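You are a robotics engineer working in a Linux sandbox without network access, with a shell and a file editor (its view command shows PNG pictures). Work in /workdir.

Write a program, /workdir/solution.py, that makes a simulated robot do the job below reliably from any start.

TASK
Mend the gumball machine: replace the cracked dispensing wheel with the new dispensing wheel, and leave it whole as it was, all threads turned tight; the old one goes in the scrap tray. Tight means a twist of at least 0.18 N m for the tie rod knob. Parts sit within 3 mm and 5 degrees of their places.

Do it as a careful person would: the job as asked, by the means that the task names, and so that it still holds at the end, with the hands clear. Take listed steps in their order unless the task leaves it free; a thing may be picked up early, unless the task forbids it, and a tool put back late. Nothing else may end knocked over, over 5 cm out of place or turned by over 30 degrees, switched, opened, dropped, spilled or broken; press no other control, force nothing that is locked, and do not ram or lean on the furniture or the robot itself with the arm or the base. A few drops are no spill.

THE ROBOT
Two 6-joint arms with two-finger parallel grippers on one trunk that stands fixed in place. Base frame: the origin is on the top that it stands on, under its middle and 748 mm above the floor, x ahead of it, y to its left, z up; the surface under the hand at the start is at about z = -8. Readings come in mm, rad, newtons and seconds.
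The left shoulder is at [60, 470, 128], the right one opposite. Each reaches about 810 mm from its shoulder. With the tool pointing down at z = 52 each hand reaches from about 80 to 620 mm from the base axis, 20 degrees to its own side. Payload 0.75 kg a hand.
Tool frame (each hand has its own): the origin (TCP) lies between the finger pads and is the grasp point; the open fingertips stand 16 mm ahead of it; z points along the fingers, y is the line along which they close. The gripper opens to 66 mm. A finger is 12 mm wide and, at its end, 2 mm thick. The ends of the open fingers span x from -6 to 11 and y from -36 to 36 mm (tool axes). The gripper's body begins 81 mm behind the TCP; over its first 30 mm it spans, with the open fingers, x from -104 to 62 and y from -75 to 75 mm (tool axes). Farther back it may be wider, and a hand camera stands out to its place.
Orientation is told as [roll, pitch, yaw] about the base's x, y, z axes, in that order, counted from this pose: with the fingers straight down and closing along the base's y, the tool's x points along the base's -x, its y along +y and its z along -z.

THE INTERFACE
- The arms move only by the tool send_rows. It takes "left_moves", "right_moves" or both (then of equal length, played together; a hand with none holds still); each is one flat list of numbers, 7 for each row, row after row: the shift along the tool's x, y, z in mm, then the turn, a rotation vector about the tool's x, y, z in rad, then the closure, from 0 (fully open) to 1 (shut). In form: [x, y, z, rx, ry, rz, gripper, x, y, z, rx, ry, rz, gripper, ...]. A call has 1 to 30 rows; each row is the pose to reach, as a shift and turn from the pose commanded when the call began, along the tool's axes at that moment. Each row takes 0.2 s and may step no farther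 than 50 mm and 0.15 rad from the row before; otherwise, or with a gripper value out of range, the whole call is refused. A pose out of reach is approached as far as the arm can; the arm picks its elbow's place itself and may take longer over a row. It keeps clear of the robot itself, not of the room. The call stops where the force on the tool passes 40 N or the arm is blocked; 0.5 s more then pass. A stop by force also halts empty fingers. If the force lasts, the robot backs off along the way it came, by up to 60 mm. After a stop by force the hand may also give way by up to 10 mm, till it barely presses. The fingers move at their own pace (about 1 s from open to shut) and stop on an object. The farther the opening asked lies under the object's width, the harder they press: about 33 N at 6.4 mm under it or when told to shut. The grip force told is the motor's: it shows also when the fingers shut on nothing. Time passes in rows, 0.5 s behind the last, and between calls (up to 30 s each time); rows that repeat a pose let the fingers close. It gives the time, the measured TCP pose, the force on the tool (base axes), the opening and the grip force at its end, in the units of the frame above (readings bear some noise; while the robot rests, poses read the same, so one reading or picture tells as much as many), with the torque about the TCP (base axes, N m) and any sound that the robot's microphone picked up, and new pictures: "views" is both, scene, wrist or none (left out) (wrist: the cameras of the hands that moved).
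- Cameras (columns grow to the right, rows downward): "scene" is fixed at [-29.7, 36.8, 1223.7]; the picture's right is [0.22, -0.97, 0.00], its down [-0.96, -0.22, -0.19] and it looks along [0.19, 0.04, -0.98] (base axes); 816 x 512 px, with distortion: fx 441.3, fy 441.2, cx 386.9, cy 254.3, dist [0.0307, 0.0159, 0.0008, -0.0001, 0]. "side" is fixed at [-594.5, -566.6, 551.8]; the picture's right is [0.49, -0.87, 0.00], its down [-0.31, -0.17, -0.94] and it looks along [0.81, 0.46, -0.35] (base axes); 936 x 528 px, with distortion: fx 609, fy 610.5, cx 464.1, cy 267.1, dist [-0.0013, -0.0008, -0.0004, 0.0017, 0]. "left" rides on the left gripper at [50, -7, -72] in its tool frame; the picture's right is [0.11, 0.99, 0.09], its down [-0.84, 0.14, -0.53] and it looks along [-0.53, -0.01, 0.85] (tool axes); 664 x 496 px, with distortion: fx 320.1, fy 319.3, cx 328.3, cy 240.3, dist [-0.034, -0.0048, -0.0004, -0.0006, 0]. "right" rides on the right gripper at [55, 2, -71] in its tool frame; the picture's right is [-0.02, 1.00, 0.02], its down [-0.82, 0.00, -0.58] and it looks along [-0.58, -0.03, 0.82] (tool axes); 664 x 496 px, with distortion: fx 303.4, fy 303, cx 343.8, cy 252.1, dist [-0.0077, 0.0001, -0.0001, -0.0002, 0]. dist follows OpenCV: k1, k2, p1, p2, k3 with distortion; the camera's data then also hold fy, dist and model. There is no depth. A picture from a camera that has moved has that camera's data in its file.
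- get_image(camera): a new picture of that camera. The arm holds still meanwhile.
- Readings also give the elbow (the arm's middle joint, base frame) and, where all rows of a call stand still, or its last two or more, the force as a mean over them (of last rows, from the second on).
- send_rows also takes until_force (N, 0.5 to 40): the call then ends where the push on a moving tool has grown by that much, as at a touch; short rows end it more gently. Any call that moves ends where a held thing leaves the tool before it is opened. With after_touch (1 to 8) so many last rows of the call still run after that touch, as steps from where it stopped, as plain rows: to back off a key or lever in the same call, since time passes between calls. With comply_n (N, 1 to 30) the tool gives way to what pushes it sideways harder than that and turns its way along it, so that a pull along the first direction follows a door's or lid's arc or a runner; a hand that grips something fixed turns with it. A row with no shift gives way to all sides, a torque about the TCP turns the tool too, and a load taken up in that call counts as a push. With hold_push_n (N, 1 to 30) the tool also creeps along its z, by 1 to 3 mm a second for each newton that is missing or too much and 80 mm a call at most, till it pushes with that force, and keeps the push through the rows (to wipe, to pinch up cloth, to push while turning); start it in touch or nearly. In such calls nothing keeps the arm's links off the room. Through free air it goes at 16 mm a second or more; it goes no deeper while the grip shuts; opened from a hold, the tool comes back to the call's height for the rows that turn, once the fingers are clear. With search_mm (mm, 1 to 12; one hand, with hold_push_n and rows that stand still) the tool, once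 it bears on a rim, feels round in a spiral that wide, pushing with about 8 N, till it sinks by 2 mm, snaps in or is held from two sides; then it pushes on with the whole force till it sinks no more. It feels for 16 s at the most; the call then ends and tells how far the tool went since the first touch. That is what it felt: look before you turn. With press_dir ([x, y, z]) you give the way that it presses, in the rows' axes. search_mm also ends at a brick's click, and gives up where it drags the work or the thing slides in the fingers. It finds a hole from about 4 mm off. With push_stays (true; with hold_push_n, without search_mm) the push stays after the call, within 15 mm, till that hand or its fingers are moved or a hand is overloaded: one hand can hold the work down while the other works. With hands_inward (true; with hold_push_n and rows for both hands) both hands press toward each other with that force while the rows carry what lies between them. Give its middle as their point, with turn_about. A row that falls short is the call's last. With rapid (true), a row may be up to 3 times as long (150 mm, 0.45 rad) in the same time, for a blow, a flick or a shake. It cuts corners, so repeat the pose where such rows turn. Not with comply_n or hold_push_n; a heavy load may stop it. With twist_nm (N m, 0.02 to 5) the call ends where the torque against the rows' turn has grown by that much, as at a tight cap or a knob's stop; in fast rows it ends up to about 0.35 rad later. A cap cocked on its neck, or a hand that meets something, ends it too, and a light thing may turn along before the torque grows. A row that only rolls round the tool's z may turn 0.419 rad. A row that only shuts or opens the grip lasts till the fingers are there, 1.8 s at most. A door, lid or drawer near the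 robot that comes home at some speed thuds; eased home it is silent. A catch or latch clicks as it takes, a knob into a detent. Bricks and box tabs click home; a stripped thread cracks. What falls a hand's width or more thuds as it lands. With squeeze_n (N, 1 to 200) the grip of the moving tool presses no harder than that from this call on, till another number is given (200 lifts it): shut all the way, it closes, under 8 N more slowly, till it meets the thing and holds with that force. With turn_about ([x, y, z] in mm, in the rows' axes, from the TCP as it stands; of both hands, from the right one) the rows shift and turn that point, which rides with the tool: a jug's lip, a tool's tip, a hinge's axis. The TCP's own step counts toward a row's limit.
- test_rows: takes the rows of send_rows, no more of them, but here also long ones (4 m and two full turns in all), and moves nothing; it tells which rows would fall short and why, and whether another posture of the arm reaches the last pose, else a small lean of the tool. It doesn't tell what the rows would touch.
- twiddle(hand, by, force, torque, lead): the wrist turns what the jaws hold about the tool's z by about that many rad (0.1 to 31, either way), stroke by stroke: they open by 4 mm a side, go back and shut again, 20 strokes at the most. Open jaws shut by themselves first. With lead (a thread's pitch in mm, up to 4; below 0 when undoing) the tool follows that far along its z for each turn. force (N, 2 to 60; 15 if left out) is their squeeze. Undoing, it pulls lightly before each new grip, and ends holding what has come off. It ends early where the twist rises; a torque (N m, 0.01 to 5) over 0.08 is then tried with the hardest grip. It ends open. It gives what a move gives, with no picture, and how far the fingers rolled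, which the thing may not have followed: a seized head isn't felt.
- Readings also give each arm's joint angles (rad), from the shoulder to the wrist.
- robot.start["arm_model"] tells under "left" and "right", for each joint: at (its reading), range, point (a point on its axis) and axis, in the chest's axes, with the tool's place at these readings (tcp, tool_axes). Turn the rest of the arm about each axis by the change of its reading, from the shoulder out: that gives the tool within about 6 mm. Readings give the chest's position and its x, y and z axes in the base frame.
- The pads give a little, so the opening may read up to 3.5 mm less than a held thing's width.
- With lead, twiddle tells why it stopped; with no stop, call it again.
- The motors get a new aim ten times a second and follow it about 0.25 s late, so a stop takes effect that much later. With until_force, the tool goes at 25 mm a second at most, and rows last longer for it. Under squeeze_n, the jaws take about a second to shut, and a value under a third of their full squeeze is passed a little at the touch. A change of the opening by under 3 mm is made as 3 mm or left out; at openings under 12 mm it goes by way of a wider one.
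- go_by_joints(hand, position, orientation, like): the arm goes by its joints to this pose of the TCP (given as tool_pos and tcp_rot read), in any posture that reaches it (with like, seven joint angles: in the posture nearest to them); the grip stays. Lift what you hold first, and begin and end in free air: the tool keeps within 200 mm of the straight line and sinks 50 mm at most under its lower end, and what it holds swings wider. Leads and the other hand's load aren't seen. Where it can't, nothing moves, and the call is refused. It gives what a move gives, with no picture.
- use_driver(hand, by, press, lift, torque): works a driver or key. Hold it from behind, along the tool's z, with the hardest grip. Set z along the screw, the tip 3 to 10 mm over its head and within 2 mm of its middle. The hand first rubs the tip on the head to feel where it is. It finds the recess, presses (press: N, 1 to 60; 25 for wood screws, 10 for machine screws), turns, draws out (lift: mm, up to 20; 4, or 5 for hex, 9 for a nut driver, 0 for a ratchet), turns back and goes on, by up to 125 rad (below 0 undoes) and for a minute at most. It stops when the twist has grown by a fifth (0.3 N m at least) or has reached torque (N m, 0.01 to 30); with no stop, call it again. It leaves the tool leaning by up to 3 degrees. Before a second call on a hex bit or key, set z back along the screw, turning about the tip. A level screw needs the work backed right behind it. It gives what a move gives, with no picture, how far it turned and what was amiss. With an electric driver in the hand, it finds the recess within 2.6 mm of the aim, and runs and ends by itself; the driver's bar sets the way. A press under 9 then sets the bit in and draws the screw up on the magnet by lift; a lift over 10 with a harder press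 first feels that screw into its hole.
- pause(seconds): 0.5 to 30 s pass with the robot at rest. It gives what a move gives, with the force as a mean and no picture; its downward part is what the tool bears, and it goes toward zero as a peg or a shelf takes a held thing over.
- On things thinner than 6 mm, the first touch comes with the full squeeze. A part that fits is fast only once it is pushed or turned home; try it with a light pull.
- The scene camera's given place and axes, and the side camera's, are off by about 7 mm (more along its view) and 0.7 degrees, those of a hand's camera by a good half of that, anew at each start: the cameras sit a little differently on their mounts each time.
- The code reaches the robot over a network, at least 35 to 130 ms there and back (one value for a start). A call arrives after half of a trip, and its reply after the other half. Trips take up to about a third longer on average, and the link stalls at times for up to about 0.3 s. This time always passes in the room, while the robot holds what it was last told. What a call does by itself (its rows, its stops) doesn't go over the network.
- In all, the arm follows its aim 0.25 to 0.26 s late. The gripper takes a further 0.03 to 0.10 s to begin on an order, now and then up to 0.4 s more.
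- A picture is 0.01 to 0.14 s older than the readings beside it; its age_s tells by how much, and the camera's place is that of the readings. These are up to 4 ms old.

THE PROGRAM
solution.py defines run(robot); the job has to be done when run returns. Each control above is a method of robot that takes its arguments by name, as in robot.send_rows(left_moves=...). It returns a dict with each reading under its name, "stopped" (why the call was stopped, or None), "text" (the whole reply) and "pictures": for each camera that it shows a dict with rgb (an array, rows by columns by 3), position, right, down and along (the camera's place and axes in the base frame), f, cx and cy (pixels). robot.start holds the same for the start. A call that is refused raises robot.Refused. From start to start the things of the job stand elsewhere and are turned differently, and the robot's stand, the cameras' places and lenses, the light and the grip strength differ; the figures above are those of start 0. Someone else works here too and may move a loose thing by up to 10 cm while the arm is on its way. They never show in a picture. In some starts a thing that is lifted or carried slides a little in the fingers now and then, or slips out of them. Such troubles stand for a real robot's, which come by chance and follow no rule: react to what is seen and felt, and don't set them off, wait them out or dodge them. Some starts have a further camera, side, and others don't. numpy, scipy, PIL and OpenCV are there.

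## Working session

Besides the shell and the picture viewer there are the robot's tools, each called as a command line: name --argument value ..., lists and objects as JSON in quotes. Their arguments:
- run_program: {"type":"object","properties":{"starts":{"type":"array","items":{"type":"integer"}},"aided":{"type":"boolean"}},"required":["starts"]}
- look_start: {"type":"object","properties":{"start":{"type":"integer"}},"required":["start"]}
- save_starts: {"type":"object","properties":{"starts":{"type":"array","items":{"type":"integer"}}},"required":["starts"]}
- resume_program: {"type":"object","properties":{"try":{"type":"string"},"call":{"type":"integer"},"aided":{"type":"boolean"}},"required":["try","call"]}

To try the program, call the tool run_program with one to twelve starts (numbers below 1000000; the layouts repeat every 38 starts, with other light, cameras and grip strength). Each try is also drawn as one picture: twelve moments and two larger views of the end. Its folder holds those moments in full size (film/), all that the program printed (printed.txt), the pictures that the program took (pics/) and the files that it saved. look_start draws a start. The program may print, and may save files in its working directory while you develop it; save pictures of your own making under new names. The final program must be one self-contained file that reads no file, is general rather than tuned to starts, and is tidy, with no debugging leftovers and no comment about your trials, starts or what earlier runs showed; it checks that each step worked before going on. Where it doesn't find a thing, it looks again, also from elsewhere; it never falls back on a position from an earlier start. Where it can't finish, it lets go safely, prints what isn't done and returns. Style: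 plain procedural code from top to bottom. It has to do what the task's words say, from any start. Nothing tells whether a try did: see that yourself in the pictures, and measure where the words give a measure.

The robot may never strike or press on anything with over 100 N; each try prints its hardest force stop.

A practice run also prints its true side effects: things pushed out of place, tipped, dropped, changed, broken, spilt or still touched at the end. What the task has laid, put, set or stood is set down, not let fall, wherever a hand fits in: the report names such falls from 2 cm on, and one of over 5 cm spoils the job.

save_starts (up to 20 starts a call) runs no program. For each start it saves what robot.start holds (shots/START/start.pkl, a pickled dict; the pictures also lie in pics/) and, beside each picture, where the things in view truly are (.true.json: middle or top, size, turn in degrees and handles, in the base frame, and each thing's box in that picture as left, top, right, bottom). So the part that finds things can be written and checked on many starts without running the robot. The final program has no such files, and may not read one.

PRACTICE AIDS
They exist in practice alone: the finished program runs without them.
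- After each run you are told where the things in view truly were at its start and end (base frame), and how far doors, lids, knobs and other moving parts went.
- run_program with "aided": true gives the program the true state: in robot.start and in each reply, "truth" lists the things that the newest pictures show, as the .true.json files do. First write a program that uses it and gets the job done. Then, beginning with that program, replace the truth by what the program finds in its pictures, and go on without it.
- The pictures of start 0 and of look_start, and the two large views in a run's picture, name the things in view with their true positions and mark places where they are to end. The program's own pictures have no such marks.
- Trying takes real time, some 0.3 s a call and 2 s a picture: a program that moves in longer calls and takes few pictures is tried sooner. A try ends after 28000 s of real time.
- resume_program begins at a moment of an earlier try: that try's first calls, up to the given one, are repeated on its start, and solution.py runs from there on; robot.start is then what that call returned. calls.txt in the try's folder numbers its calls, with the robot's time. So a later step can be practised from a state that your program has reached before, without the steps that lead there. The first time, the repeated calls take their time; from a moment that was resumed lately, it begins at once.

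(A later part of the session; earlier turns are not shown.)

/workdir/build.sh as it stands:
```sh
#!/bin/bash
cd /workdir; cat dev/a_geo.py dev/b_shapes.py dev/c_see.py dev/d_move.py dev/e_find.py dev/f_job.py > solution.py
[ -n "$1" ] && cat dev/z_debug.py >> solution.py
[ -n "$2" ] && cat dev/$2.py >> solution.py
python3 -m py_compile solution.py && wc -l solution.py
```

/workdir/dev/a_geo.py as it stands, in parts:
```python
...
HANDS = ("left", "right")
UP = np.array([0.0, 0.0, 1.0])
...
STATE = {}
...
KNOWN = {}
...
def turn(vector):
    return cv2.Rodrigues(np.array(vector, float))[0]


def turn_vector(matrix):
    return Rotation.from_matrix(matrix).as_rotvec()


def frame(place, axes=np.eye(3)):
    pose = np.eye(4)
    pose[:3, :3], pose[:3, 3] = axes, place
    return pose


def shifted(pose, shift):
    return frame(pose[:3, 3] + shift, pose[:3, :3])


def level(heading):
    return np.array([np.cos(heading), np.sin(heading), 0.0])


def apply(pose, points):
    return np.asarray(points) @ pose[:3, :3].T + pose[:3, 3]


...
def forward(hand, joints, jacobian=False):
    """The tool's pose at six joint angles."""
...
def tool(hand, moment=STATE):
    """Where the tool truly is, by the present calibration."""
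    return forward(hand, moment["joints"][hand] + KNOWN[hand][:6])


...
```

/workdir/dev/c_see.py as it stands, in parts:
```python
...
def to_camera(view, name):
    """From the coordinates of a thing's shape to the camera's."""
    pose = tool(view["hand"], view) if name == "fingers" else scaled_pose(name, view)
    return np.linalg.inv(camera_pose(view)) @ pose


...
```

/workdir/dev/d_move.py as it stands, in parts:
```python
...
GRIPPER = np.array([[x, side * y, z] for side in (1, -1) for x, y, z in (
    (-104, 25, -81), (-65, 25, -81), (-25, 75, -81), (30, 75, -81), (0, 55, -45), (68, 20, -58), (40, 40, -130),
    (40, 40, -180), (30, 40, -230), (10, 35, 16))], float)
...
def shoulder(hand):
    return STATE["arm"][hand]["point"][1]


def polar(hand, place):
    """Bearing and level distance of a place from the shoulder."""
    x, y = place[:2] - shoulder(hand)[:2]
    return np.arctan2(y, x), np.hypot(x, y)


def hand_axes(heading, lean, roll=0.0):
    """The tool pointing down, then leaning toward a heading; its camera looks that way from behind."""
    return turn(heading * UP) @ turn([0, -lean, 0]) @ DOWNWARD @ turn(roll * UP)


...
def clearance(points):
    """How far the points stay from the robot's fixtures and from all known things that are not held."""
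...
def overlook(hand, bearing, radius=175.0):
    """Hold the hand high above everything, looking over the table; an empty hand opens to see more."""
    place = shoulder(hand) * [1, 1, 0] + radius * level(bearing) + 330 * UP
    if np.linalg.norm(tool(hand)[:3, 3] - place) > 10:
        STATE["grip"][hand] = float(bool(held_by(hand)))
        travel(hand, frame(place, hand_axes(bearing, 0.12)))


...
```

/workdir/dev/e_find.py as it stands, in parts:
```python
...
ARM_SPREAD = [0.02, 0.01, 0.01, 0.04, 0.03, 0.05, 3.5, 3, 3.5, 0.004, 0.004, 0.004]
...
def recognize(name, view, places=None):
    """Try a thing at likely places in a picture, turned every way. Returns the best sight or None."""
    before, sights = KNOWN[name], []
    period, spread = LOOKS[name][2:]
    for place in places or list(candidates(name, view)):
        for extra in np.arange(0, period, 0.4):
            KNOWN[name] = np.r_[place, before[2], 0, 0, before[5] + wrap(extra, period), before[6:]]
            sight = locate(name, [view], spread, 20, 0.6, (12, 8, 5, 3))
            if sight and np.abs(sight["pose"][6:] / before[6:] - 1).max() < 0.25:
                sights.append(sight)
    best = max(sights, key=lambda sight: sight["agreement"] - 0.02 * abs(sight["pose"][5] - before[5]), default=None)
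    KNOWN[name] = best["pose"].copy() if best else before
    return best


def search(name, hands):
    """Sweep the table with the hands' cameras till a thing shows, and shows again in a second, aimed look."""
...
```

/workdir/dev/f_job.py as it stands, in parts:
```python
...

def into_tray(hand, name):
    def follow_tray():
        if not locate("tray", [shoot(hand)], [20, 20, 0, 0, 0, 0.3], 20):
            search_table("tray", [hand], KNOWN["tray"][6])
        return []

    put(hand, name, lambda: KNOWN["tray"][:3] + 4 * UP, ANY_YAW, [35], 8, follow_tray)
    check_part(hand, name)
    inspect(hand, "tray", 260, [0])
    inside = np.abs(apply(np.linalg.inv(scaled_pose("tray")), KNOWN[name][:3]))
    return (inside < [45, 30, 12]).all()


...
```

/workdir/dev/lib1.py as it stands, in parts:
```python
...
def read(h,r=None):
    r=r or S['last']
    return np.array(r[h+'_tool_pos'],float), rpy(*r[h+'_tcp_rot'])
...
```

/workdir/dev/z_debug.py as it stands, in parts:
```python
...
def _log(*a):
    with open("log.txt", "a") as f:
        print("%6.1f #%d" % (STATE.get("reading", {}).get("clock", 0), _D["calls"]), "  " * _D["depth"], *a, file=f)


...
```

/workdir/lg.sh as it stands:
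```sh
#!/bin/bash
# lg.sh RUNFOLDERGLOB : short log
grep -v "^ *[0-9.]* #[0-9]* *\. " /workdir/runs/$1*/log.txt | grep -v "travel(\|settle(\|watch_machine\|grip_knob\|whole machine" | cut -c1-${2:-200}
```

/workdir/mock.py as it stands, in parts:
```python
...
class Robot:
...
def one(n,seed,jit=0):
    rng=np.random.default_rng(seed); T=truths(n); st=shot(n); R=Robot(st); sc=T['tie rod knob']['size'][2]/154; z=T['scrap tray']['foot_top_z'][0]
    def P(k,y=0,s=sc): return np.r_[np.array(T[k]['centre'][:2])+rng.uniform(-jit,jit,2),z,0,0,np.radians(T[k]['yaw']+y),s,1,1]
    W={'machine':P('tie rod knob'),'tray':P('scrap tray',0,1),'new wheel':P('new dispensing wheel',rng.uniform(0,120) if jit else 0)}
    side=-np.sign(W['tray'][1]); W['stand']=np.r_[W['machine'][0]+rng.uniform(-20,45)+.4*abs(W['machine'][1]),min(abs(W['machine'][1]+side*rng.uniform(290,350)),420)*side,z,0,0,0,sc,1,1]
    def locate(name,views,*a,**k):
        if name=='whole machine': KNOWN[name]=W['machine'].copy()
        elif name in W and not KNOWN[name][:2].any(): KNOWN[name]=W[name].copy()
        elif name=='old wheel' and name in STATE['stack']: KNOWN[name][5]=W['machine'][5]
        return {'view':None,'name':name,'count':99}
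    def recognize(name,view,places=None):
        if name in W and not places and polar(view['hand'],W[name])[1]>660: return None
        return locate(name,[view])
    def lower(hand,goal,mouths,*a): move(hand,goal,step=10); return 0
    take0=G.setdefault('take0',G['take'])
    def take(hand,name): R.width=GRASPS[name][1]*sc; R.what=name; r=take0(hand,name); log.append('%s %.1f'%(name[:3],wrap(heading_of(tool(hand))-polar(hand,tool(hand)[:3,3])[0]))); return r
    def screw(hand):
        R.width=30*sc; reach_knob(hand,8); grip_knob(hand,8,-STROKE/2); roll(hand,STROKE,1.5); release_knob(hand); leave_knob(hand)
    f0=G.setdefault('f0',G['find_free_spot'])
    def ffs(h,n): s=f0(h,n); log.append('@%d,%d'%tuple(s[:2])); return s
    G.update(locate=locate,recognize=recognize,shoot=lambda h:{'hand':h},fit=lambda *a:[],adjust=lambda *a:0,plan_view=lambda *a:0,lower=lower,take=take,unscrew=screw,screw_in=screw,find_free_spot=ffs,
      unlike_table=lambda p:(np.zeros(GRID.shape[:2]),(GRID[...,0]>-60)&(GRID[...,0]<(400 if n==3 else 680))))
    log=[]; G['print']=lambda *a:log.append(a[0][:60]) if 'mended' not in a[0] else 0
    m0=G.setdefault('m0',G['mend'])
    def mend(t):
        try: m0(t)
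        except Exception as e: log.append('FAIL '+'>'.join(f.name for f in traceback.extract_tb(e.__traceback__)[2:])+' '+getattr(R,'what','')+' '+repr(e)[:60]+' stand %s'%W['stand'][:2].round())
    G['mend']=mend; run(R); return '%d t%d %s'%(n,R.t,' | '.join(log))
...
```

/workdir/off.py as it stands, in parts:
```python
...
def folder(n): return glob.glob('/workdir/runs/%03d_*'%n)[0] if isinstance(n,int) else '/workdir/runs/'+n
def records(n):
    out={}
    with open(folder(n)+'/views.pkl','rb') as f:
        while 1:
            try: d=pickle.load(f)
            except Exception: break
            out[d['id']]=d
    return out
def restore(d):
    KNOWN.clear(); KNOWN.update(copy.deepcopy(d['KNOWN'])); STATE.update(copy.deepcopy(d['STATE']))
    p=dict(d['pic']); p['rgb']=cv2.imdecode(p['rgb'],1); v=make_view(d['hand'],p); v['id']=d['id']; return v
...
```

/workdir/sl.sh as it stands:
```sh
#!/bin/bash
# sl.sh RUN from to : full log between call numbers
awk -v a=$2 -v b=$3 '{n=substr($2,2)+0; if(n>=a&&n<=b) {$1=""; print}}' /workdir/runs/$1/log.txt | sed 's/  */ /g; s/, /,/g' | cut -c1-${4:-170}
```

View /workdir/pics/c.png

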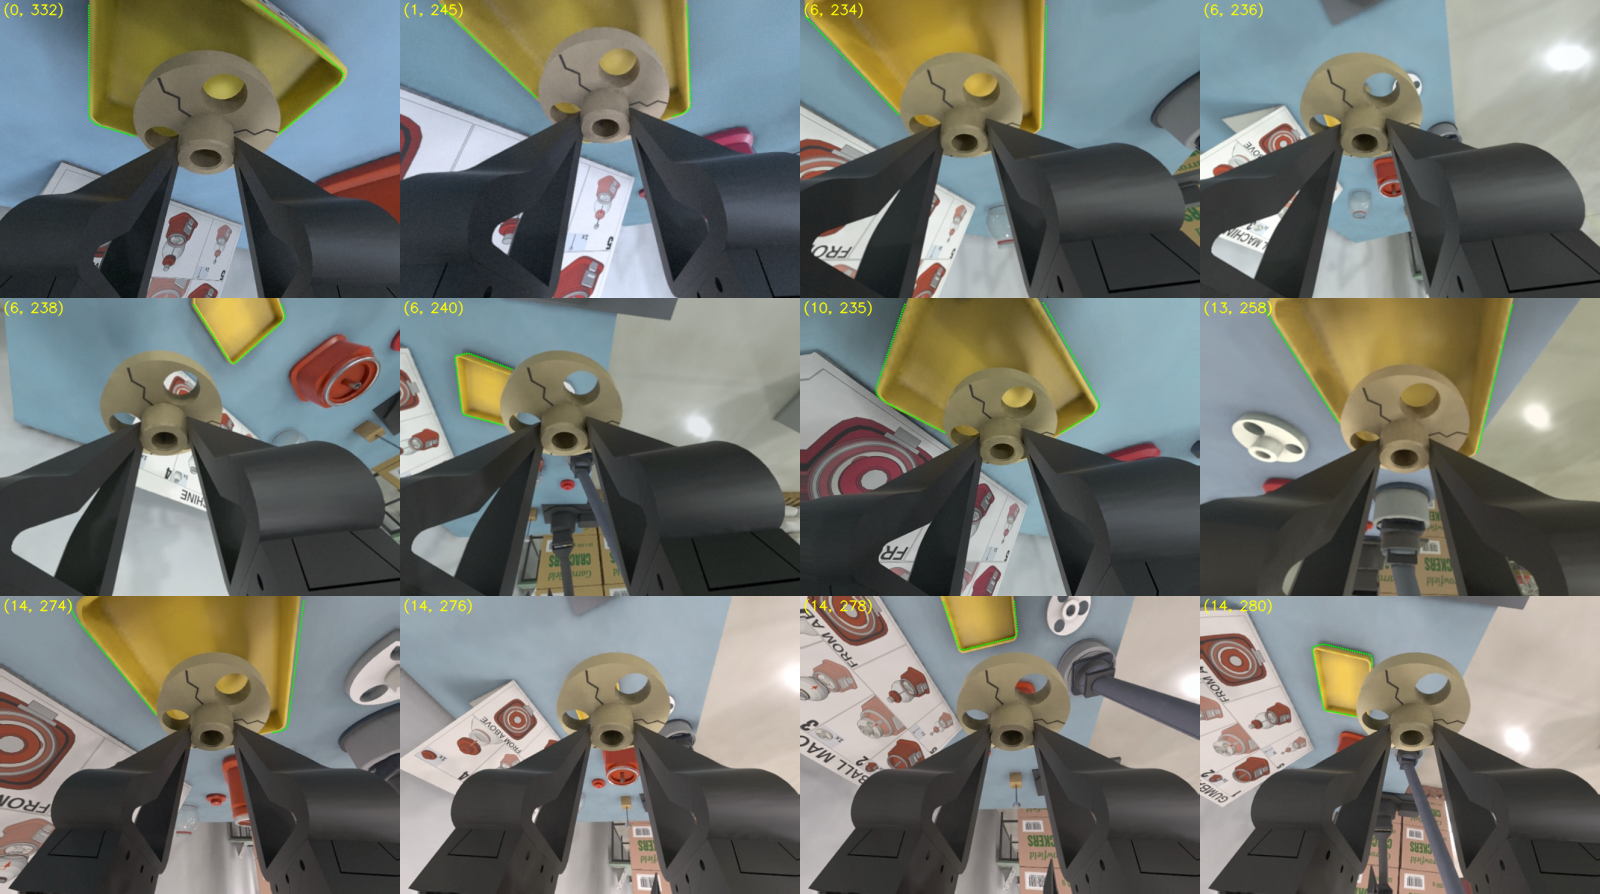

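```bash
cd /workdir && sed -i 's#runs/$1\*/log.txt#runs/$1/log.txt#' lg.sh && python3 - <<'EOF'
from off import *
import re
for s in (0,1,6,10,13,14):
    t=open(f'runs/018_start{s}/log.txt').read(); t=t[t.index('into_tray('):]; R=records(f'018_start{s}')
    i=[int(x) for x in re.findall(r'\(tray v(\d+)',t)][0]
    for sp in ([20,20,0,0,0,.3],[20,20,0.5,0,0,.3,.05,.05,.1]):
        v=restore(R[i]); b=KNOWN['tray'].copy(); r=locate('tray',[v],sp,20,0); print(s,r['agreement'].round(2),r['count'],KNOWN['tray']-b,R[i]['truth']['scrap tray']['size'])
EOF
cat > stat.py <<'EOF'
import sys,re,glob
# stat.py RUNNO : one compact block per start
for d in sorted(glob.glob('/workdir/runs/%03d_*'%int(sys.argv[1])),key=lambda d:int(d.split('start')[1])):
    L=open(d+'/log.txt').read().split('\n'); out=[]; fmax=0; low=1
    for l in L:
        m=re.search(r'F\[(.*?)\]',l)
        if m: fmax=max(fmax,sum(float(x)**2 for x in m[1].split(','))**.5)
        m=re.search(r'(into_\w+|onto_table|take|recover|search|find_again)\((?:left|right)? ?([a-z ]+)',l)
        if m: out.append({'into_stand':'S','onto_table':'T','into_tray':'Y','into_machine':'M','take':' '+m[2][:3]+':','recover':'SLIP','search':'?'+m[2][0],'find_again':'AGAIN'}[m[1]])
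        m=re.search(r'lower -> (\S+)',l)
        if m: out.append('(%.0f)'%float(m[1]))
        m=re.search(r'tighten -> (\S+)',l)
        if m: out.append(' tight'+m[1])
        m=re.search(r'rod_is_free -> (\S+)',l)
        if m: out.append(' free' if m[1]=='True' else ' notfree')
        m=re.search(r'(locate|recognize)\(([a-z ]+) v(\d+).*-> (None|sight\((\S+))',l)
        if m and (m[4]=='None' or float(m[5])<.68): out.append('<%s#%s %s>'%(m[2][:3],m[3],m[5] or 'x'))
        if '!!' in l and 'twist' not in l and 'left the tool' not in l and 'torque' not in l: out.append('!!'+l.split('!!')[1][:50])
        if 'Traceback' in l: out.append('CRASH')
    print(d.split('start')[1],'t'+L[-2].split()[0],'F%.0f'%fmax,''.join(out))
EOF
python3 stat.py 18
```

```text
0 0.92 151 [-1.95  0.1   0.    0.    0.    0.01  0.    0.    0.  ] [142.0, 119.0, 34.0]
0 0.93 151 [-1.26  0.61  0.01  0.    0.    0.01  0.01 -0.   -0.03] [142.0, 119.0, 34.0]
1 0.74 108 [ 0.43  0.7   0.    0.    0.   -0.    0.    0.    0.  ] [139.0, 111.0, 37.0]
1 0.99 107 [ 0.86  2.06  0.    0.    0.   -0.    0.   -0.02  0.01] [139.0, 111.0, 37.0]
6 0.48 109 [ 0.08 -2.5   0.    0.    0.   -0.    0.    0.    0.  ] [141.0, 120.0, 32.0]
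6 0.98 108 [-0.35 -1.1  -0.01  0.    0.    0.   -0.01 -0.   -0.01] [141.0, 120.0, 32.0]
10 1.0 142 [ 1.24  0.46  0.    0.    0.   -0.    0.    0.    0.  ] [140.0, 115.0, 33.0]
10 0.99 142 [ 1.24  0.79  0.    0.    0.   -0.   -0.    0.01  0.  ] [140.0, 115.0, 33.0]
13 0.83 123 [-0.89  2.48  0.    0.    0.   -0.    0.    0.    0.  ] [145.0, 116.0, 35.0]
13 1.0 123 [-0.68  1.63 -0.    0.    0.   -0.   -0.   -0.01 -0.  ] [145.0, 116.0, 35.0]
14 0.47 121 [ 1.66 -1.    0.    0.    0.    0.    0.    0.    0.  ] [157.0, 124.0, 34.0]
14 0.93 120 [ 1.03  2.14 -0.01  0.    0.    0.   -0.01 -0.02 -0.01] [157.0, 124.0, 34.0]
0 t696.6 F14 ?w?w?t?n?s free rod:S(43)(44)(43)(44)(44)(44)(44)(1) lid:T(-2) glo:T(2) old:Y(1) new:M(37)(0) glo:M(1) lid:M(0) rod:M(-1) tight0.40
1 t615.3 F15 ?w?w?t?n?s free rod:S(1) lid:T(1) glo:T(-1) old:Y(-0) new:M(1) glo:M(1) lid:M(-1) rod:<rod#338 0.56>M(-2) tight0.38
6 t356.4 F14 ?w?w?t?n?s free rod:S(-0) lid:T(-1) glo:T(-0) old:Y<tra#234 x>?t<tra#238 x><tra#242 x><tra#246 x><tra#250 x><tra#254 x><tra#258 x><tra#262 x>
10 t588.9 F17 ?w?w?t?n?s free rod:S(0) lid:T(-0) glo:T(2) old:Y(-0) new:!! ["right hand out of reach, approached as far as t!! ["right hand out of reach, approached as far as t!! ["right hand out of reach, approached as far as t!! ["right hand out of reach, approached as far as t!! ["right hand out of reach, approached as far as t!! ["right hand out of reach, approached as far as tM(1) glo:M(1) lid:M(-1) rod:<rod#331 0.60>M(-3) tight0.34
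13 t618.3 F16 ?w?w?t?n?s free rod:S(0) lid:T(-2) glo:T(2) old:Y(-0) new:M(0) glo:M(1) lid:SLIP lid:M(-0) rod:<rod#372 0.43>M(-3) tight0.34
14 t409.0 F14 ?w?w?t?n?s<sta#44 x><sta#46 0.65><sta#48 x> free rod:S(-0) lid:T(-2) glo:SLIP glo:T(-0) old:Y<tra#274 x>?t<tra#276 0.60><tra#278 x><tra#282 x><tra#286 x><tra#290 x><tra#294 x><tra#298 x><tra#302 x>
```

```bash
cd /workdir && mv stat.py st.py; for s in 0 1 6 10 13 14; do echo "== $s"; ./lg.sh 018_start$s 250| grep "(rod v\|CAL m\|(stand v" | sed 's/  */ /g; s/| 0.0 0.0//; s/ 1.00 1.00//g; s/ 20 0.35//; s/sight//; s/.*CAL machine.*ERR/WORLD/; s/^ *[0-9.]* #[0-9]* locate//; s/yaw [-0-9.]*//' | cut -c1-140; done; grep -m2 -B3 "out of reach" runs/018_start10/log.txt | sed 's/  */ /g'
```

```text
== 0
WORLD [ 0.7 1.5 -0.7]  tilt 0
 62.8 #44 recognize(stand v44) -> (1.00 n91) [224.4 273.0 -8.1  -1.5 | 1.009]
(stand v46 20 0.70) -> (1.00 n85) [222.7 274.9 -8.1  -1.4 | 1.002 1.00 1.02]
(stand v48,v50 28 0.60) -> (0.79 n151) [223.2 271.7 -8.1  -1.6 | 1.007 1.00 0.98]
(rod v154,v153) -> (0.82 n156) [195.9 -24.4 253.5 | -1.0 0.1 -6.2 | 1.000] ERR [ 1.1 4. -1.5]  tilt 1
(rod v157) -> (0.94 n141) [219.1 271.4 60.5 | -1.1 0.2 19.9 | 1.000] ERR [ 0.4 5.8 -1.6]  tilt 2
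(rod v174) -> (0.94 n139) [224.1 270.6 53.9 | -1.0 -0.5 20.1 | 1.000] ERR [-0.6 6. -1.1]  tilt 2
(rod v190) -> (0.94 n141) [226.6 268.2 54.5 | -1.4 -1.1 20.2 | 1.000] ERR [-0.8 6.1 -1.6]  tilt 3
(rod v206) -> (0.86 n142) [227.6 269.1 55.9 | -1.6 -1.8 20.0 | 1.000] ERR [-0.8 7.2 -1.2]  tilt 4
(rod v220) -> (0.93 n143) [229.9 273.1 54.3 | -0.2 -1.4 20.9 | 1.000] ERR [-1. 6.3 -0.8]  tilt 3
(rod v237) -> (0.95 n146) [228.1 268.3 54.5 | -0.9 -1.8 19.7 | 1.000] ERR [-1.3 6.5 -0.6]  tilt 4
(rod v248) -> (0.99 n147) [222.4 274.1 56.7 | 0.7 0.6 19.9 | 1.000] ERR [ 0.2 6.2 -0.3]  tilt 0
(rod v262) -> (0.98 n148) [223.7 270.1 52.4 | -0.7 -0.2 19.8 | 1.000] ERR [-0.6 6. -0.6]  tilt 2
(rod v443) -> (0.93 n135) [222.6 272.6 1.9 | -2.6 -0.5 20.1 | 1.000] ERR [ 0.9 5.1 -1.2]  tilt 2
(rod v453,v452) -> (0.85 n137) [198.4 -22.4 248.1 | 2.6 0.4 14.1 | 1.000] ERR [ 1. 4.1 -1. ]  tilt 3
== 1
WORLD [ 3.4 -2.5 -0.2]  tilt 0
 60.7 #43 recognize(stand v43) -> (1.00 n30) [215.7 381.4 -1.5  -0.8 | 0.868 1.00 0.99]
(stand v45 20 0.70) -> (1.00 n69) [218.7 378.8 -1.5  -0.6 | 0.869 1.00 0.99]
(stand v47,v49 28 0.60) -> (1.00 n99) [219.4 380.5 -1.5  -0.7 | 0.873 1.00 0.97]
(rod v156,v155) -> (0.82 n120) [191.0 29.9 223.4 | -1.9 -0.3 -5.5 | 0.859] ERR [ 1.7 -4.9 -0.5]  tilt 2
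(rod v160) -> (0.98 n125) [218.7 374.8 58.4 | -0.8 -0.5 120.2 | 0.859] ERR [ 5.2 -4.3 1.5]  tilt 1
(rod v338) -> (0.56 n117) [221.0 381.2 7.3 | 0.1 -0.3 120.1 | 0.859] ERR [ 7.7 -2.9 0.4]  tilt 2
(rod v347,v346) -> (0.88 n129) [190.9 34.9 222.2 | 2.7 -0.1 -6.1 | 0.859] ERR [ 1.8 -5.2 -0.7]  tilt 2
== 6
WORLD [-4.2 2.6 -0.1]  tilt 0
 60.5 #44 recognize(stand v44) -> (0.95 n38) [212.3 419.0 -2.2  0.4 | 0.871 1.00 0.99]
(stand v46 20 0.70) -> (0.79 n53) [211.6 420.1 -2.2  0.0 | 0.865 1.00 0.98]
(stand v48,v50 28 0.60) -> (1.00 n82) [211.0 419.6 -2.3  0.4 | 0.873 1.00 0.95]
(rod v151,v150) -> (0.93 n136) [199.0 80.1 225.2 | -1.8 -0.3 -13.8 | 0.862] ERR [-4.3 3.3 -0.5]  tilt 2
(rod v154) -> (0.98 n137) [210.3 415.8 58.0 | -1.5 0.7 -59.8 | 0.862] ERR [-1.9 3.6 -0.6]  tilt 1
== 10
WORLD [-5.3 0.2 0. ]  tilt 0
 62.9 #45 recognize(stand v45) -> (0.88 n59) [172.1 294.7 -9.2  0.2 | 0.869]
(stand v47 20 0.70) -> (0.75 n52) [171.9 294.8 -9.2  0.2 | 0.865 1.00 0.99]
(stand v49,v51 28 0.60) -> (0.99 n96) [172.2 294.2 -9.3  0.4 | 0.874 1.00 0.97]
(rod v156,v155) -> (0.82 n111) [164.9 -48.1 216.4 | -1.7 -0.5 -16.3 | 0.859] ERR [-4.7 -1.2 -1.5]  tilt 2
(rod v159) -> (0.97 n134) [171.4 291.5 50.8 | -2.1 0.1 -10.1 | 0.859] ERR [-4.5 1.9 -0.1]  tilt 2
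(rod v331) -> (0.60 n120) [173.7 292.5 -0.3 | 1.4 -0.8 -10.0 | 0.859] ERR [-4.2 -2.1 -0.2]  tilt 2
(rod v341,v340) -> (0.84 n108) [164.9 -45.6 215.8 | 1.9 -0.5 -105.9 | 0.859] ERR [-5.7 -0.8 -1.1]  tilt 2
== 13
WORLD [ 0.1 -1.9 -0.5]  tilt 0
 60.6 #44 recognize(stand v44) -> (1.00 n72) [201.7 334.0 -9.2  0.1 | 0.894 1.00 0.99]
(stand v46 20 0.70) -> (0.81 n64) [202.7 332.8 -9.2  -0.4 | 0.889 1.00 0.98]
(stand v48,v50 28 0.60) -> (1.00 n113) [203.3 333.6 -9.3  0.1 | 0.896 1.00 0.98]
(rod v175,v174) -> (0.89 n122) [183.6 29.7 219.8 | -1.4 0.1 -1.4 | 0.887] ERR [-0.3 -2.7 -0.9]  tilt 1
(rod v179) -> (1.00 n123) [201.4 334.9 51.2 | -0.0 0.2 100.5 | 0.887] ERR [ 1.6 -4.1 0.5]  tilt 1
(rod v372) -> (0.43 n120) [205.8 333.8 0.6 | -1.4 1.1 99.8 | 0.887] ERR [ 6. -1.6 0.9]  tilt 2
(rod v384,v383) -> (0.90 n122) [190.4 31.8 216.3 | 1.6 -0.4 148.6 | 0.887] ERR [-1.1 -3.2 -0.5]  tilt 2
== 14
WORLD [-4.1 -2. -1.6]  tilt 0
 59.6 #44 recognize(stand v44) -> None [0.0 0.0 -6.1  0.0 | 0.907]
 62.8 #46 recognize(stand v46) -> (0.65 n31) [208.7 91.4 -6.1  -23.6 | 0.861 1.00 0.98]
(stand v48 20 0.70) -> None [208.7 91.4 -6.1  -23.6 | 0.861 1.00 0.98]
 67.7 #50 recognize(stand v50) -> (1.00 n50) [237.7 389.7 -6.1  -6.4 | 0.914]
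(stand v52 20 0.70) -> (0.99 n72) [238.0 390.9 -6.1  -6.5 | 0.916]
(stand v54,v56 28 0.60) -> (1.00 n121) [236.8 390.7 -6.2  -6.4 | 0.911 1.00 0.99]
(rod v169,v168) -> (0.86 n108) [175.3 46.6 230.8 | -2.2 0.1 -12.7 | 0.907] ERR [-4.5 -1.8 -1.5]  tilt 2
(rod v172) -> (0.96 n111) [234.4 388.0 56.2 | -1.6 0.1 -39.1 | 0.907] ERR [-3.4 0.9 -1. ]  tilt 1
 341.3 #254 settle(right P[ 16.4 -300.2 28.9] h-2.87 l0.30 2.00)
 343.1 #255 . r n5 P[ 16.3 -300.3 28.7] h-2.86 l0.29 F[1.4, 0.0, 2.4] T[-0.02, -0.04, 0.11] gap 47.7 gf 0 
 343.1 #255 settle(right P[ -0.9 -305. 23.9] h-2.87 l0.30 1.10 5.00)
 344.2 #256 . r n4 P[ 6.2 -302.4 25.1] h-2.87 l0.30 F[0.7, 1.3, 1.5] T[-0.04, -0.04, 0.15] gap 47.7 gf 0 !! ["right hand out of reach, approached as far as the arm can: row 3 (row 3: the arm would meet the robot's body; short by 4.0 mm and 0.0 rad)"]
 345.0 #257 . r n2 P[ 5.3 -302.9 24.5] h-2.87 l0.30 F[1.0, 1.4, 1.4] T[-0.07, -0.05, 0.07] gap 47.7 gf 0 !! ["right hand out of reach, approached as far as the arm can: row 1 (row 1: the arm would meet the robot's body; short by 4.0 mm and 0.0 rad)"]
```

```bash
cd /workdir && cat > tcal.py <<'EOF'
# truth-constrained calibration study: camera-frame position of each seen thing vs. truth
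from off import *
import re
from scipy.optimize import least_squares
TN={"old wheel":"cracked dispensing wheel","new wheel":"new dispensing wheel","lid":"machine lid","rod":"tie rod knob","whole machine":"tie rod knob","globe":"machine globe"}
MID={"old wheel":16.4,"new wheel":16.4,"lid":14,"rod":77,"whole machine":193.7,"globe":60.5}
def gather(run):
    R=records(run); out=[]; t=open(folder(run)+'/log.txt').read()
    sc=[d['truth']['tie rod knob']['size'][2] for d in R.values() if 'tie rod knob' in d['truth']][0]/154
    last=R[max(R)]['KNOWN']; sc=last['machine'][6]
    for name,ids in re.findall(r'(?:locate|recognize)\(([a-z ]+) ([v0-9,]+).*-> sight',t):
        if name not in TN: continue
        for i in map(int,re.findall(r'\d+',ids)):
            if TN[name] not in R[i]['truth']: continue
            v=restore(R[i]); tr=R[i]['truth'][TN[name]]
            if name=='whole machine':
                for h in HANDS: KNOWN[h]=last[h].copy()
                KNOWN[name]=last[name].copy()
            if not KNOWN[name][:2].any(): continue
            s=locate(name,[v],[10,10,10,.005,.005,.1] if name!='rod' else [5,5,5,.03,.03],20,.6)
            if s: out.append((v['hand'],name,i,v['joints'][v['hand']],apply(to_camera(v,name),MID[name]*UP),np.array(tr['centre'],float),name in v['held']))
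    return dict(obs=out,arm=STATE['arm'],mount=STATE['mount'],cal={h:last[h] for h in HANDS})
if __name__=='__main__':
    for run in sys.argv[1:]: pickle.dump(gather(run),open(folder(run)+'/obs.pkl','wb'))
EOF
python3 tcal.py 018_start0 018_start1 018_start10 & python3 tcal.py 018_start13 017_start3 018_start14 018_start6; wait
cat > t2.py <<'EOF'
from tcal import *
def world(D,h,p,q,c):
    m=D['mount'][h]; return apply(forward(h,q+p[:6])@frame(m[:3,3]+p[6:9],turn(p[9:12])@m[:3,:3]),c)
for run in sys.argv[1:]:
    D=pickle.load(open(folder(run)+'/obs.pkl','rb')); STATE['arm']=D['arm']
    for h in HANDS[:1]:
        O=[o for o in D['obs'] if o[0]==h]
        def res(p): return np.array([world(D,h,p,o[3],o[4])-o[5] for o in O])
        sp=np.array(ARM_SPREAD)*np.r_[[1]*6,.2,.2,.2,1,1,1]
        w=np.array([.3 if o[1] in('rod','globe') else 1 for o in O])[:,None]
        p=least_squares(lambda p:np.r_[(res(p)*w).ravel(),(p-D['cal'][h])/sp],D['cal'][h],x_scale=sp,loss='soft_l1').x
        print(run,h,(p-D['cal'][h])*U)
        for o,a,b in zip(O,res(D['cal'][h]),res(p)):
            P=forward(h,o[3]); print(o[1][:5],o[2],'H' if o[6] else ' ','r%.0f z%.0f l%.1f d%.0f'%(polar(h,P[:3,3])[1],P[2,3],np.arccos(-P[2,2]),np.linalg.norm(o[4])),a.round(1),b.round(1))
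EOF
python3 t2.py 018_start0
```

```text
018_start0 left [-0.97 -0.23  1.65 -2.11 -4.67 -4.69 -1.13 -0.3   0.3   1.48 -0.04  0.72]
whole 5   r175 z328 l0.1 d432 [ 0.6  2.9 -0.7] [ 0.2  0.3 -0.1]
whole 7   r226 z328 l0.1 d389 [ 0.4  2.3 -0.3] [-0.2 -0.3  0. ]
whole 12   r416 z269 l0.3 d200 [ 0.5  2.  -0.1] [-0.3 -0.4  0. ]
whole 14   r414 z269 l0.3 d203 [0.6 2.  0.2] [-0.5 -0.4  0.1]
whole 16   r375 z214 l0.7 d236 [0.6 0.9 0.9] [-0.3 -0.8  0.7]
whole 18   r349 z202 l0.8 d241 [ 1.   2.1 -0.6] [0.9 0.7 0.8]
whole 20   r417 z247 l0.7 d224 [ 0.9  0.8 -0.3] [ 0.4 -1.2  0.4]
whole 22   r414 z273 l0.4 d208 [ 0.6  1.9 -0.3] [ 0.2 -0.5  0.1]
lid 145   r466 z303 l0.8 d148 [ 0.7  2.9 -0.5] [-0.4  0.8  0.3]
rod 154 H r500 z410 l0.8 d122 [ 0.4  6.  -1.3] [-0.8  3.7 -0.5]
rod 157 H r247 z212 l0.8 d121 [ 0.2  6.  -1.5] [ 0.2  3.8 -0.9]
rod 174 H r250 z205 l0.8 d122 [-0.4  5.8 -1.1] [-0.5  3.5 -0.6]
rod 190 H r252 z205 l0.7 d124 [-0.5  5.8 -1.6] [-0.6  3.5 -1.1]
rod 206 H r251 z207 l0.7 d125 [-0.3  6.8 -1.3] [-0.4  4.5 -0.8]
rod 220 H r253 z206 l0.6 d127 [-0.6  6.  -0.8] [-0.6  3.7 -0.5]
rod 237 H r254 z206 l0.6 d128 [-1.   6.3 -0.6] [-0.9  4.  -0.3]
rod 248 H r253 z209 l0.6 d128 [ 0.1  6.2 -0.3] [ 0.3  3.9 -0. ]
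rod 262 H r253 z204 l0.6 d129 [-0.5  5.8 -0.6] [-0.4  3.5 -0.4]
lid 280   r471 z283 l0.4 d140 [ 0.8  3.  -0.5] [-0.1  0.7 -0.3]
lid 286 H r429 z46 l0.4 d92 [ 0.4  0.9 -2.4] [ 0.6 -0.9 -2.2]
globe 296   r470 z261 l0.4 d170 [0.3 2.6 1.4] [-0.8  0.2  1.6]
globe 306 H r304 z135 l0.5 d126 [1.3 3.9 2.3] [0.1 2.1 2.5]
globe 397   r271 z153 l0.4 d173 [1.3 3.1 1.6] [0.  1.2 1.8]
globe 405 H r506 z251 l0.4 d124 [0.5 3.2 1.5] [-0.6  0.9  1.6]
globe 417   r470 z261 l0.4 d172 [0.3 2.6 1. ] [-0.8  0.2  1.2]
lid 419   r397 z65 l0.4 d142 [ 0.2  1.  -1.8] [ 0.4 -0.9 -1.5]
lid 427 H r505 z274 l0.4 d93 [ 1.   2.9 -1.1] [ 0.   0.8 -1. ]
lid 441   r469 z286 l0.5 d141 [ 1.1  2.6 -0.7] [ 0.1  0.4 -0.5]
rod 443   r218 z200 l0.9 d169 [ 0.1  6.1 -1.2] [ 0.4  4.4 -0.6]
rod 453 H r506 z405 l0.7 d124 [ 0.2  6.  -0.4] [-1.   3.7  0.2]
```

```bash
cd /workdir && cat > dev/x1.py <<'EOF'


def mend(todo):
    R = STATE["robot"].robot
    hand = "right"
    overlook(hand, 1.3)

    def test(*poses):
        undo = np.linalg.inv(tool(hand))
        rows = [float(v) for p in poses for v in (*(undo @ p)[:3, 3], *turn_vector((undo @ p)[:3, :3]), 0.2)]
        return R.test_rows(right_moves=rows)
    for r in (300, 150):
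        rep = test(frame(shoulder(hand) * [1, 1, 0] + r * level(1.5) + 200 * UP, hand_axes(1.5, .3)), frame(shoulder(hand) * [1, 1, 0] + r * level(1.5) + 25 * UP, hand_axes(1.5, .3)))
        _log({k: v for k, v in rep.items()})
    for bearing in (1.0, 1.57, 1.9):
        for twist, lean in ((0, .3), (0, 0), (0, -.25), (.75, 0), (1.5, .3), (-1.5, .3), (1.5, 0)):
            lo, hi = 100, 260
            for _ in range(5):
                r = (lo + hi) / 2
                pose = frame(shoulder(hand) * [1, 1, 0] + r * level(bearing) + 25 * UP, hand_axes(bearing + twist, lean))
                t = test(shifted(pose, 80 * level(bearing) + 50 * UP), pose)["text"]
                if "short by" in t or "would meet" in t:
                    lo = r
                else:
                    hi = r
            _log("base", bearing, twist, lean, hi, round(clearance(apply(pose, GRIPPER)), 1))
    for place in ((0, -60), (40, -60), (60, -30)):
        for twist, lean in ((0, .3), (0, 0), (.75, 0.3), (-.75, 0.3), (-1.5, .3)):
            lo, hi = 0, 128
            for _ in range(5):
                r = (lo + hi) / 2
                pose = frame([place[0], place[1] - r, 25], hand_axes(1.6 + twist, lean))
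                t = test(shifted(pose, np.array([30, -100, 50])), pose)["text"]
                if "short by" in t or "would meet" in t:
                    lo = r
                else:
                    hi = r
            _log("mast", place, twist, lean, hi, round(clearance(apply(pose, GRIPPER)), 1))
EOF
./build.sh debug x1
```

```text
1384 solution.py
```

run_program --starts '[10]' --aided true

```text
start 10: the program ran to its end; ended at 12 s after 183 calls; force stops 0; side effects: none; picture: runs/019_start10/film.png
truly, at the start (base frame, mm): new dispensing wheel middle [8.0, -307.0, 5.0], turned 22.0 degrees; machine globe middle [168.0, -45.0, 136.0], turned -106.0 degrees; machine lid middle [168.0, -45.0, 192.0], turned -106.0 degrees; tie rod knob middle [168.0, -45.0, 157.0], turned -106.0 degrees; cracked dispensing wheel middle [167.0, -45.0, 85.0], turned -106.0 degrees; gum scrap top [195.0, -310.0, -5.0], turned -90.0 degrees; machine leaflet middle [414.0, -254.0, 120.0], turned -107.0 degrees; scrap tray middle [195.0, -310.0, 7.0], turned -90.0 degrees
truly, at the end (base frame, mm): new dispensing wheel middle [8.0, -307.0, 5.0], turned 22.0 degrees; machine globe middle [168.0, -45.0, 136.0], turned -106.0 degrees; machine lid middle [168.0, -45.0, 192.0], turned -106.0 degrees; tie rod knob middle [168.0, -45.0, 157.0], turned -106.0 degrees; cracked dispensing wheel middle [167.0, -45.0, 85.0], turned -106.0 degrees; gum scrap top [195.0, -310.0, -5.0], turned -90.0 degrees; scrap tray middle [195.0, -310.0, 7.0], turned -90.0 degrees; machine leaflet middle [414.0, -254.0, 120.0], turned -107.0 degrees; machine body middle [163.0, -44.0, 46.0], turned -106.0 degrees
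The machine is mended.
```

```bash
cd /workdir && cut -c1-900 runs/019_start10/log.txt | sed 's/^ *[0-9.]* #[0-9]* *//'
```

```text
travel(right P[ 106.8 -301.5  330. ] h1.30 l0.12)
. r n16 P[ 106.6 -301.5  327.9] h1.30 l0.12 F[1.6, 1.1, 3.5] T[-0.05, -0.01, -0.06] gap 65.9 gf 0 
{'stopped': None, 'text': 'every row is in reach', 'every row is in reach': '', 'truth': [{'name': 'new dispensing wheel', 'centre': [8.0, -307.0, 5.0], 'size': [72.0, 71.0, 28.0], 'yaw': 22.0, 'tilt': 0, 'foot_top_z': [-9.0, 19.0]}, {'name': 'machine globe', 'centre': [168.0, -45.0, 136.0], 'size': [108.0, 105.0, 104.0], 'yaw': -106.0, 'tilt': 0, 'foot_top_z': [84.0, 188.0]}, {'name': 'machine lid', 'centre': [168.0, -45.0, 192.0], 'size': [61.0, 61.0, 24.0], 'yaw': -106.0, 'tilt': 0, 'foot_top_z': [180.0, 204.0]}, {'name': 'tie rod knob', 'centre': [168.0, -45.0, 157.0], 'size': [27.0, 27.0, 132.0], 'yaw': -106.0, 'tilt': 0, 'foot_top_z': [91.0, 223.0]}, {'name': 'cracked dispensing wheel', 'centre': [167.0, -45.0, 85.0], 'size': [72.0, 71.0, 28.0], 'yaw': -106.0, 'tilt': 0, 'foot_top_z': [71.0, 98.0]}, {'name': 'gum scrap', 'top': [195.0, -310.0, -5.0], 'size': [135.0, 109.
{'stopped': None, 'text': "right hand would fall short: row 2 (row 2: the arm would meet the robot's body; short by 12.0 mm and 0.0 rad; no clear posture reaches the last pose from here; it does with the tool turned by [-0.262, 0.017, 0.0] rad about the base axes)", 'right hand would fall short': "row 2 (row 2: the arm would meet the robot's body; short by 12.0 mm and 0.0 rad; no clear posture reaches the last pose from here; it does with the tool turned by [-0.262, 0.017, 0.0] rad about the base axes)", 'truth': [{'name': 'new dispensing wheel', 'centre': [8.0, -307.0, 5.0], 'size': [72.0, 71.0, 28.0], 'yaw': 22.0, 'tilt':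 0, 'foot_top_z': [-9.0, 19.0]}, {'name': 'machine globe', 'centre': [168.0, -45.0, 136.0], 'size': [108.0, 105.0, 104.0], 'yaw': -106.0, 'tilt': 0, 'foot_top_z': [84.0, 188.0]}, {'name': 'machine lid', 'centre': [168.0, -45.0, 192.0], 'size': [61.0, 61.0, 2
base 1.0 0 0.3 185.0 16.7
base 1.0 0 0 135.0 -15.2
base 1.0 0 -0.25 125.0 -9.0
base 1.0 0.75 0 160.0 3.8
base 1.0 1.5 0.3 175.0 15.2
base 1.0 -1.5 0.3 170.0 5.3
base 1.0 1.5 0 175.0 16.0
base 1.57 0 0.3 190.0 16.7
base 1.57 0 0 135.0 -15.2
base 1.57 0 -0.25 120.0 -18.6
base 1.57 0.75 0 170.0 13.1
base 1.57 1.5 0.3 170.0 5.2
base 1.57 -1.5 0.3 170.0 5.2
base 1.57 1.5 0 170.0 6.3
base 1.9 0 0.3 195.0 25.9
base 1.9 0 0 130.0 -24.7
base 1.9 0 -0.25 120.0 -18.6
base 1.9 0.75 0 170.0 13.1
base 1.9 1.5 0.3 175.0 15.2
base 1.9 -1.5 0.3 175.0 15.2
base 1.9 1.5 0 175.0 16.0
mast (0, -60) 0 0.3 32.0 -20.8
mast (0, -60) 0 0 72.0 -10.0
mast (0, -60) 0.75 0.3 28.0 -13.4
mast (0, -60) -0.75 0.3 20.0 -5.4
mast (0, -60) -1.5 0.3 44.0 -9.7
mast (40, -60) 0 0.3 4.0 -10.0
mast (40, -60) 0 0 44.0 -28.0
mast (40, -60) 0.75 0.3 12.0 -11.2
mast (40, -60) -0.75 0.3 32.0 1.9
mast (40, -60) -1.5 0.3 44.0 -1.4
mast (60, -30) 0 0.3 32.0 -1.9
mast (60, -30) 0 0 36.0 -6.8
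mast (60, -30) 0.75 0.3 24.0 -19.3
mast (60, -30) -0.75 0.3 56.0 -7.3
mast (60, -30) -1.5 0.3 68.0 -11.4
END cpu 1
```

```bash
cd /workdir && for s in 0 1 10 13; do sed -n '/screw_in(/,$p' runs/018_start$s/log.txt | grep " n15 " | sed 's/.*T\[[^,]*,[^,]*, //; s/\].*gf [0-9]*//' | cut -c1-30 | tr '\n' ' '; echo; sed -n '/unscrew(/,/rod_is_free/p' runs/018_start$s/log.txt | grep " n12 .*gf 3" | sed 's/.*T\[[^,]*,[^,]*, //; s/\].*gf [0-9]*//' | cut -c1-30 | tr '\n' ' '; echo; python3 - <<EOF
from off import *
R=records('018_start$s'); print([int(d['truth']['tie rod knob']['centre'][2]) for d in R.values() if 'tie rod knob' in d['truth']][22:])
EOF
done; n=$(grep "into_machine(left rod" runs/018_start10/log.txt | head -1 | awk '{print substr($2,2)}'); ./sl.sh 018_start10 $((n+6)) $((n+26)) | grep " \. " | sed 's/gap.*gf//' | cut -c1-100
```

```text
0.11  0.11  0.09  0.05  0.12  0.1  0.11  0.11  0.08  -0.49 !! ['stopped in row 15 ( 
-0.06  -0.1  -0.09  -0.08  -0.08  -0.06  -0.06  -0.12  -0.13  -0.06  -0.04  
[186, 186, 186, 186, 186, 186, 186, 187, 188, 188, 189, 190, 191, 191, 192, 193, 194, 194, 200, 194, 194, 194, 332, 332, 139, 132, 133, 134, 132, 132, 134, 130, 80, 80, 80, 80, 80, 80, 80, 80, 80, 80, 80, 80, 80, 80, 80, 80, 80, 80, 80, 80, 80, 80, 80, 80, 80, 80, 80, 80, 80, 80, 80, 80, 326, 326, 194, 194, 194, 193, 192, 191, 191, 190, 189, 188, 188, 187, 186]
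0.08  0.08  0.08  0.1  0.12  0.05  0.08  0.04  0.07  -0.41 !! ['stopped in row 4 (l 
-0.06  -0.07  -0.08  -0.12  -0.09  -0.06  -0.07  -0.07  -0.11  -0.05  -0.06  
[164, 164, 164, 164, 164, 164, 164, 165, 166, 166, 167, 168, 168, 169, 169, 170, 170, 171, 179, 170, 170, 170, 290, 290, 123, 73, 73, 73, 73, 73, 73, 73, 73, 73, 73, 73, 73, 73, 73, 73, 73, 73, 73, 73, 73, 73, 73, 73, 73, 73, 73, 73, 73, 73, 73, 73, 73, 73, 73, 289, 289, 170, 170, 170, 170, 169, 168, 168, 167, 166, 166, 165, 164, 164]
0.12  0.09  0.08  0.06  0.1  0.09  0.1  0.09  -0.37 !! ['stopped in row 4 (r 
-0.03  -0.08  -0.09  -0.11  -0.07  -0.06  -0.06  -0.09  -0.02  -0.08  -0.02  
[157, 157, 157, 157, 157, 157, 157, 158, 158, 159, 160, 160, 161, 161, 162, 162, 162, 164, 172, 162, 162, 162, 284, 284, 117, 66, 66, 66, 66, 66, 66, 66, 66, 66, 66, 66, 66, 66, 66, 66, 66, 66, 66, 66, 66, 66, 66, 66, 66, 66, 66, 66, 66, 66, 66, 283, 283, 162, 162, 162, 162, 161, 160, 160, 159, 158, 158, 157, 157]
0.1  0.11  0.1  0.1  0.09  0.13  0.12  0.14  -0.35 !! ['stopped in row 3 (l 
-0.1  -0.17  -0.11  -0.1  -0.09  -0.11  -0.07  -0.06  -0.05  -0.08  -0.06  
[162, 162, 162, 162, 162, 162, 162, 163, 163, 164, 165, 165, 166, 167, 167, 167, 167, 170, 181, 167, 167, 167, 289, 289, 119, 68, 68, 68, 68, 68, 68, 68, 68, 68, 68, 68, 68, 68, 68, 68, 68, 68, 68, 68, 68, 68, 68, 68, 68, 68, 68, 68, 68, 68, 68, 68, 285, 285, 167, 167, 167, 167, 166, 165, 165, 164, 163, 163, 162, 162]
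 #342 . l n2 P[164.3 -36.2 345.5] h-1.44 l0.81 F[0.9,-6.3,3.5] T[0.1,0.02,0.03]  33
 #343 . l n2 P[164.3 -35.7 340.6] h-1.45 l0.80 F[1.6,-5.7,3.7] T[0.14,0.04,0.01]  33
 #344 . l n2 P[163.2 -36.1 335.7] h-1.45 l0.80 F[2.7,-6.6,3.2] T[0.06,-0.02,-0.06]  33
 #345 . l n2 P[161.6 -36.8 331.7] h-1.44 l0.81 F[2.6,-5.9,2.5] T[0.16,-0.1,-0.04]  33
 #346 . l n2 P[162.4 -35.3 327.2] h-1.44 l0.81 F[0.0,-3.4,0.7] T[-0.12,-0.01,0.06]  33
 #347 . l n8 P[163.4 -35.7 295.1] h-1.45 l0.80 F[1.0,-6.9,2.5] T[0.08,0.12,-0.02]  33
 #348 . l n8 P[163.2 -35. 265.6] h-1.46 l0.80 F[-1.1,-0.4,1.8] T[0.08,0.01,0.0]  33
 #349 . l n5 P[163.3 -35.4 245.7] h-1.46 l0.80 F[0.2,-0.6,1.6] T[0.09,0.03,0.03]  33
 #350 . l n2 P[163.2 -35.4 240. ] h-1.45 l0.81 F[1.2,1.0,2.3] T[0.1,0.03,-0.07]  33
 #351 . l n2 P[163.8 -36.3 233.2] h-1.45 l0.80 F[-0.1,-1.2,2.2] T[0.04,0.06,-0.01]  33
 #352 . l n2 P[163.2 -37.6 229.6] h-1.45 l0.81 F[0.4,-5.3,4.7] T[0.2,-0.08,0.07]  32
 #353 . l n2 P[163.2 -37.9 229.5] h-1.46 l0.82 F[0.4,-2.7,8.3] T[-0.02,-0.29,0.0]  33
 #354 . l n1 P[163.2 -37.9 229.5] h-1.46 l0.82 F[-0.4,-3.8,5.3] T[-0.28,-0.41,-0.1]  33
 #355 . l n1 P[163.2 -37.9 229.5] h-1.46 l0.82 F[0.4,-0.4,-0.1] T[-0.02,0.04,0.01]  0
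 #356 . l n8 P[158.5 -1.2 258.8] h-1.45 l0.79 F[-0.2,0.5,-4.0] T[-0.09,-0.03,0.01]  0
 #357 . l n13 P[ 92.1 299.2 330.7] h-1.36 l0.14 F[0.5,-0.2,-2.3] T[-0.06,0.01,-0.04]  0
 #359 . r n8 P[ 129.3 -175.5 176.7] h1.34 l0.61 F[-0.8,3.7,1.7] T[-0.08,-0.02,-0.03]  0
 #361 . r n11 P[154.4 -99.4 244.9] h1.34 l0.00 F[-1.3,-5.2,-2.8] T[0.02,-0.01,0.02]  0
 #362 . r n8 P[164. -44.4 232.4] h1.33 l0.00 F[-1.2,-6.7,-3.5] T[0.05,0.02,0.03]  0
```

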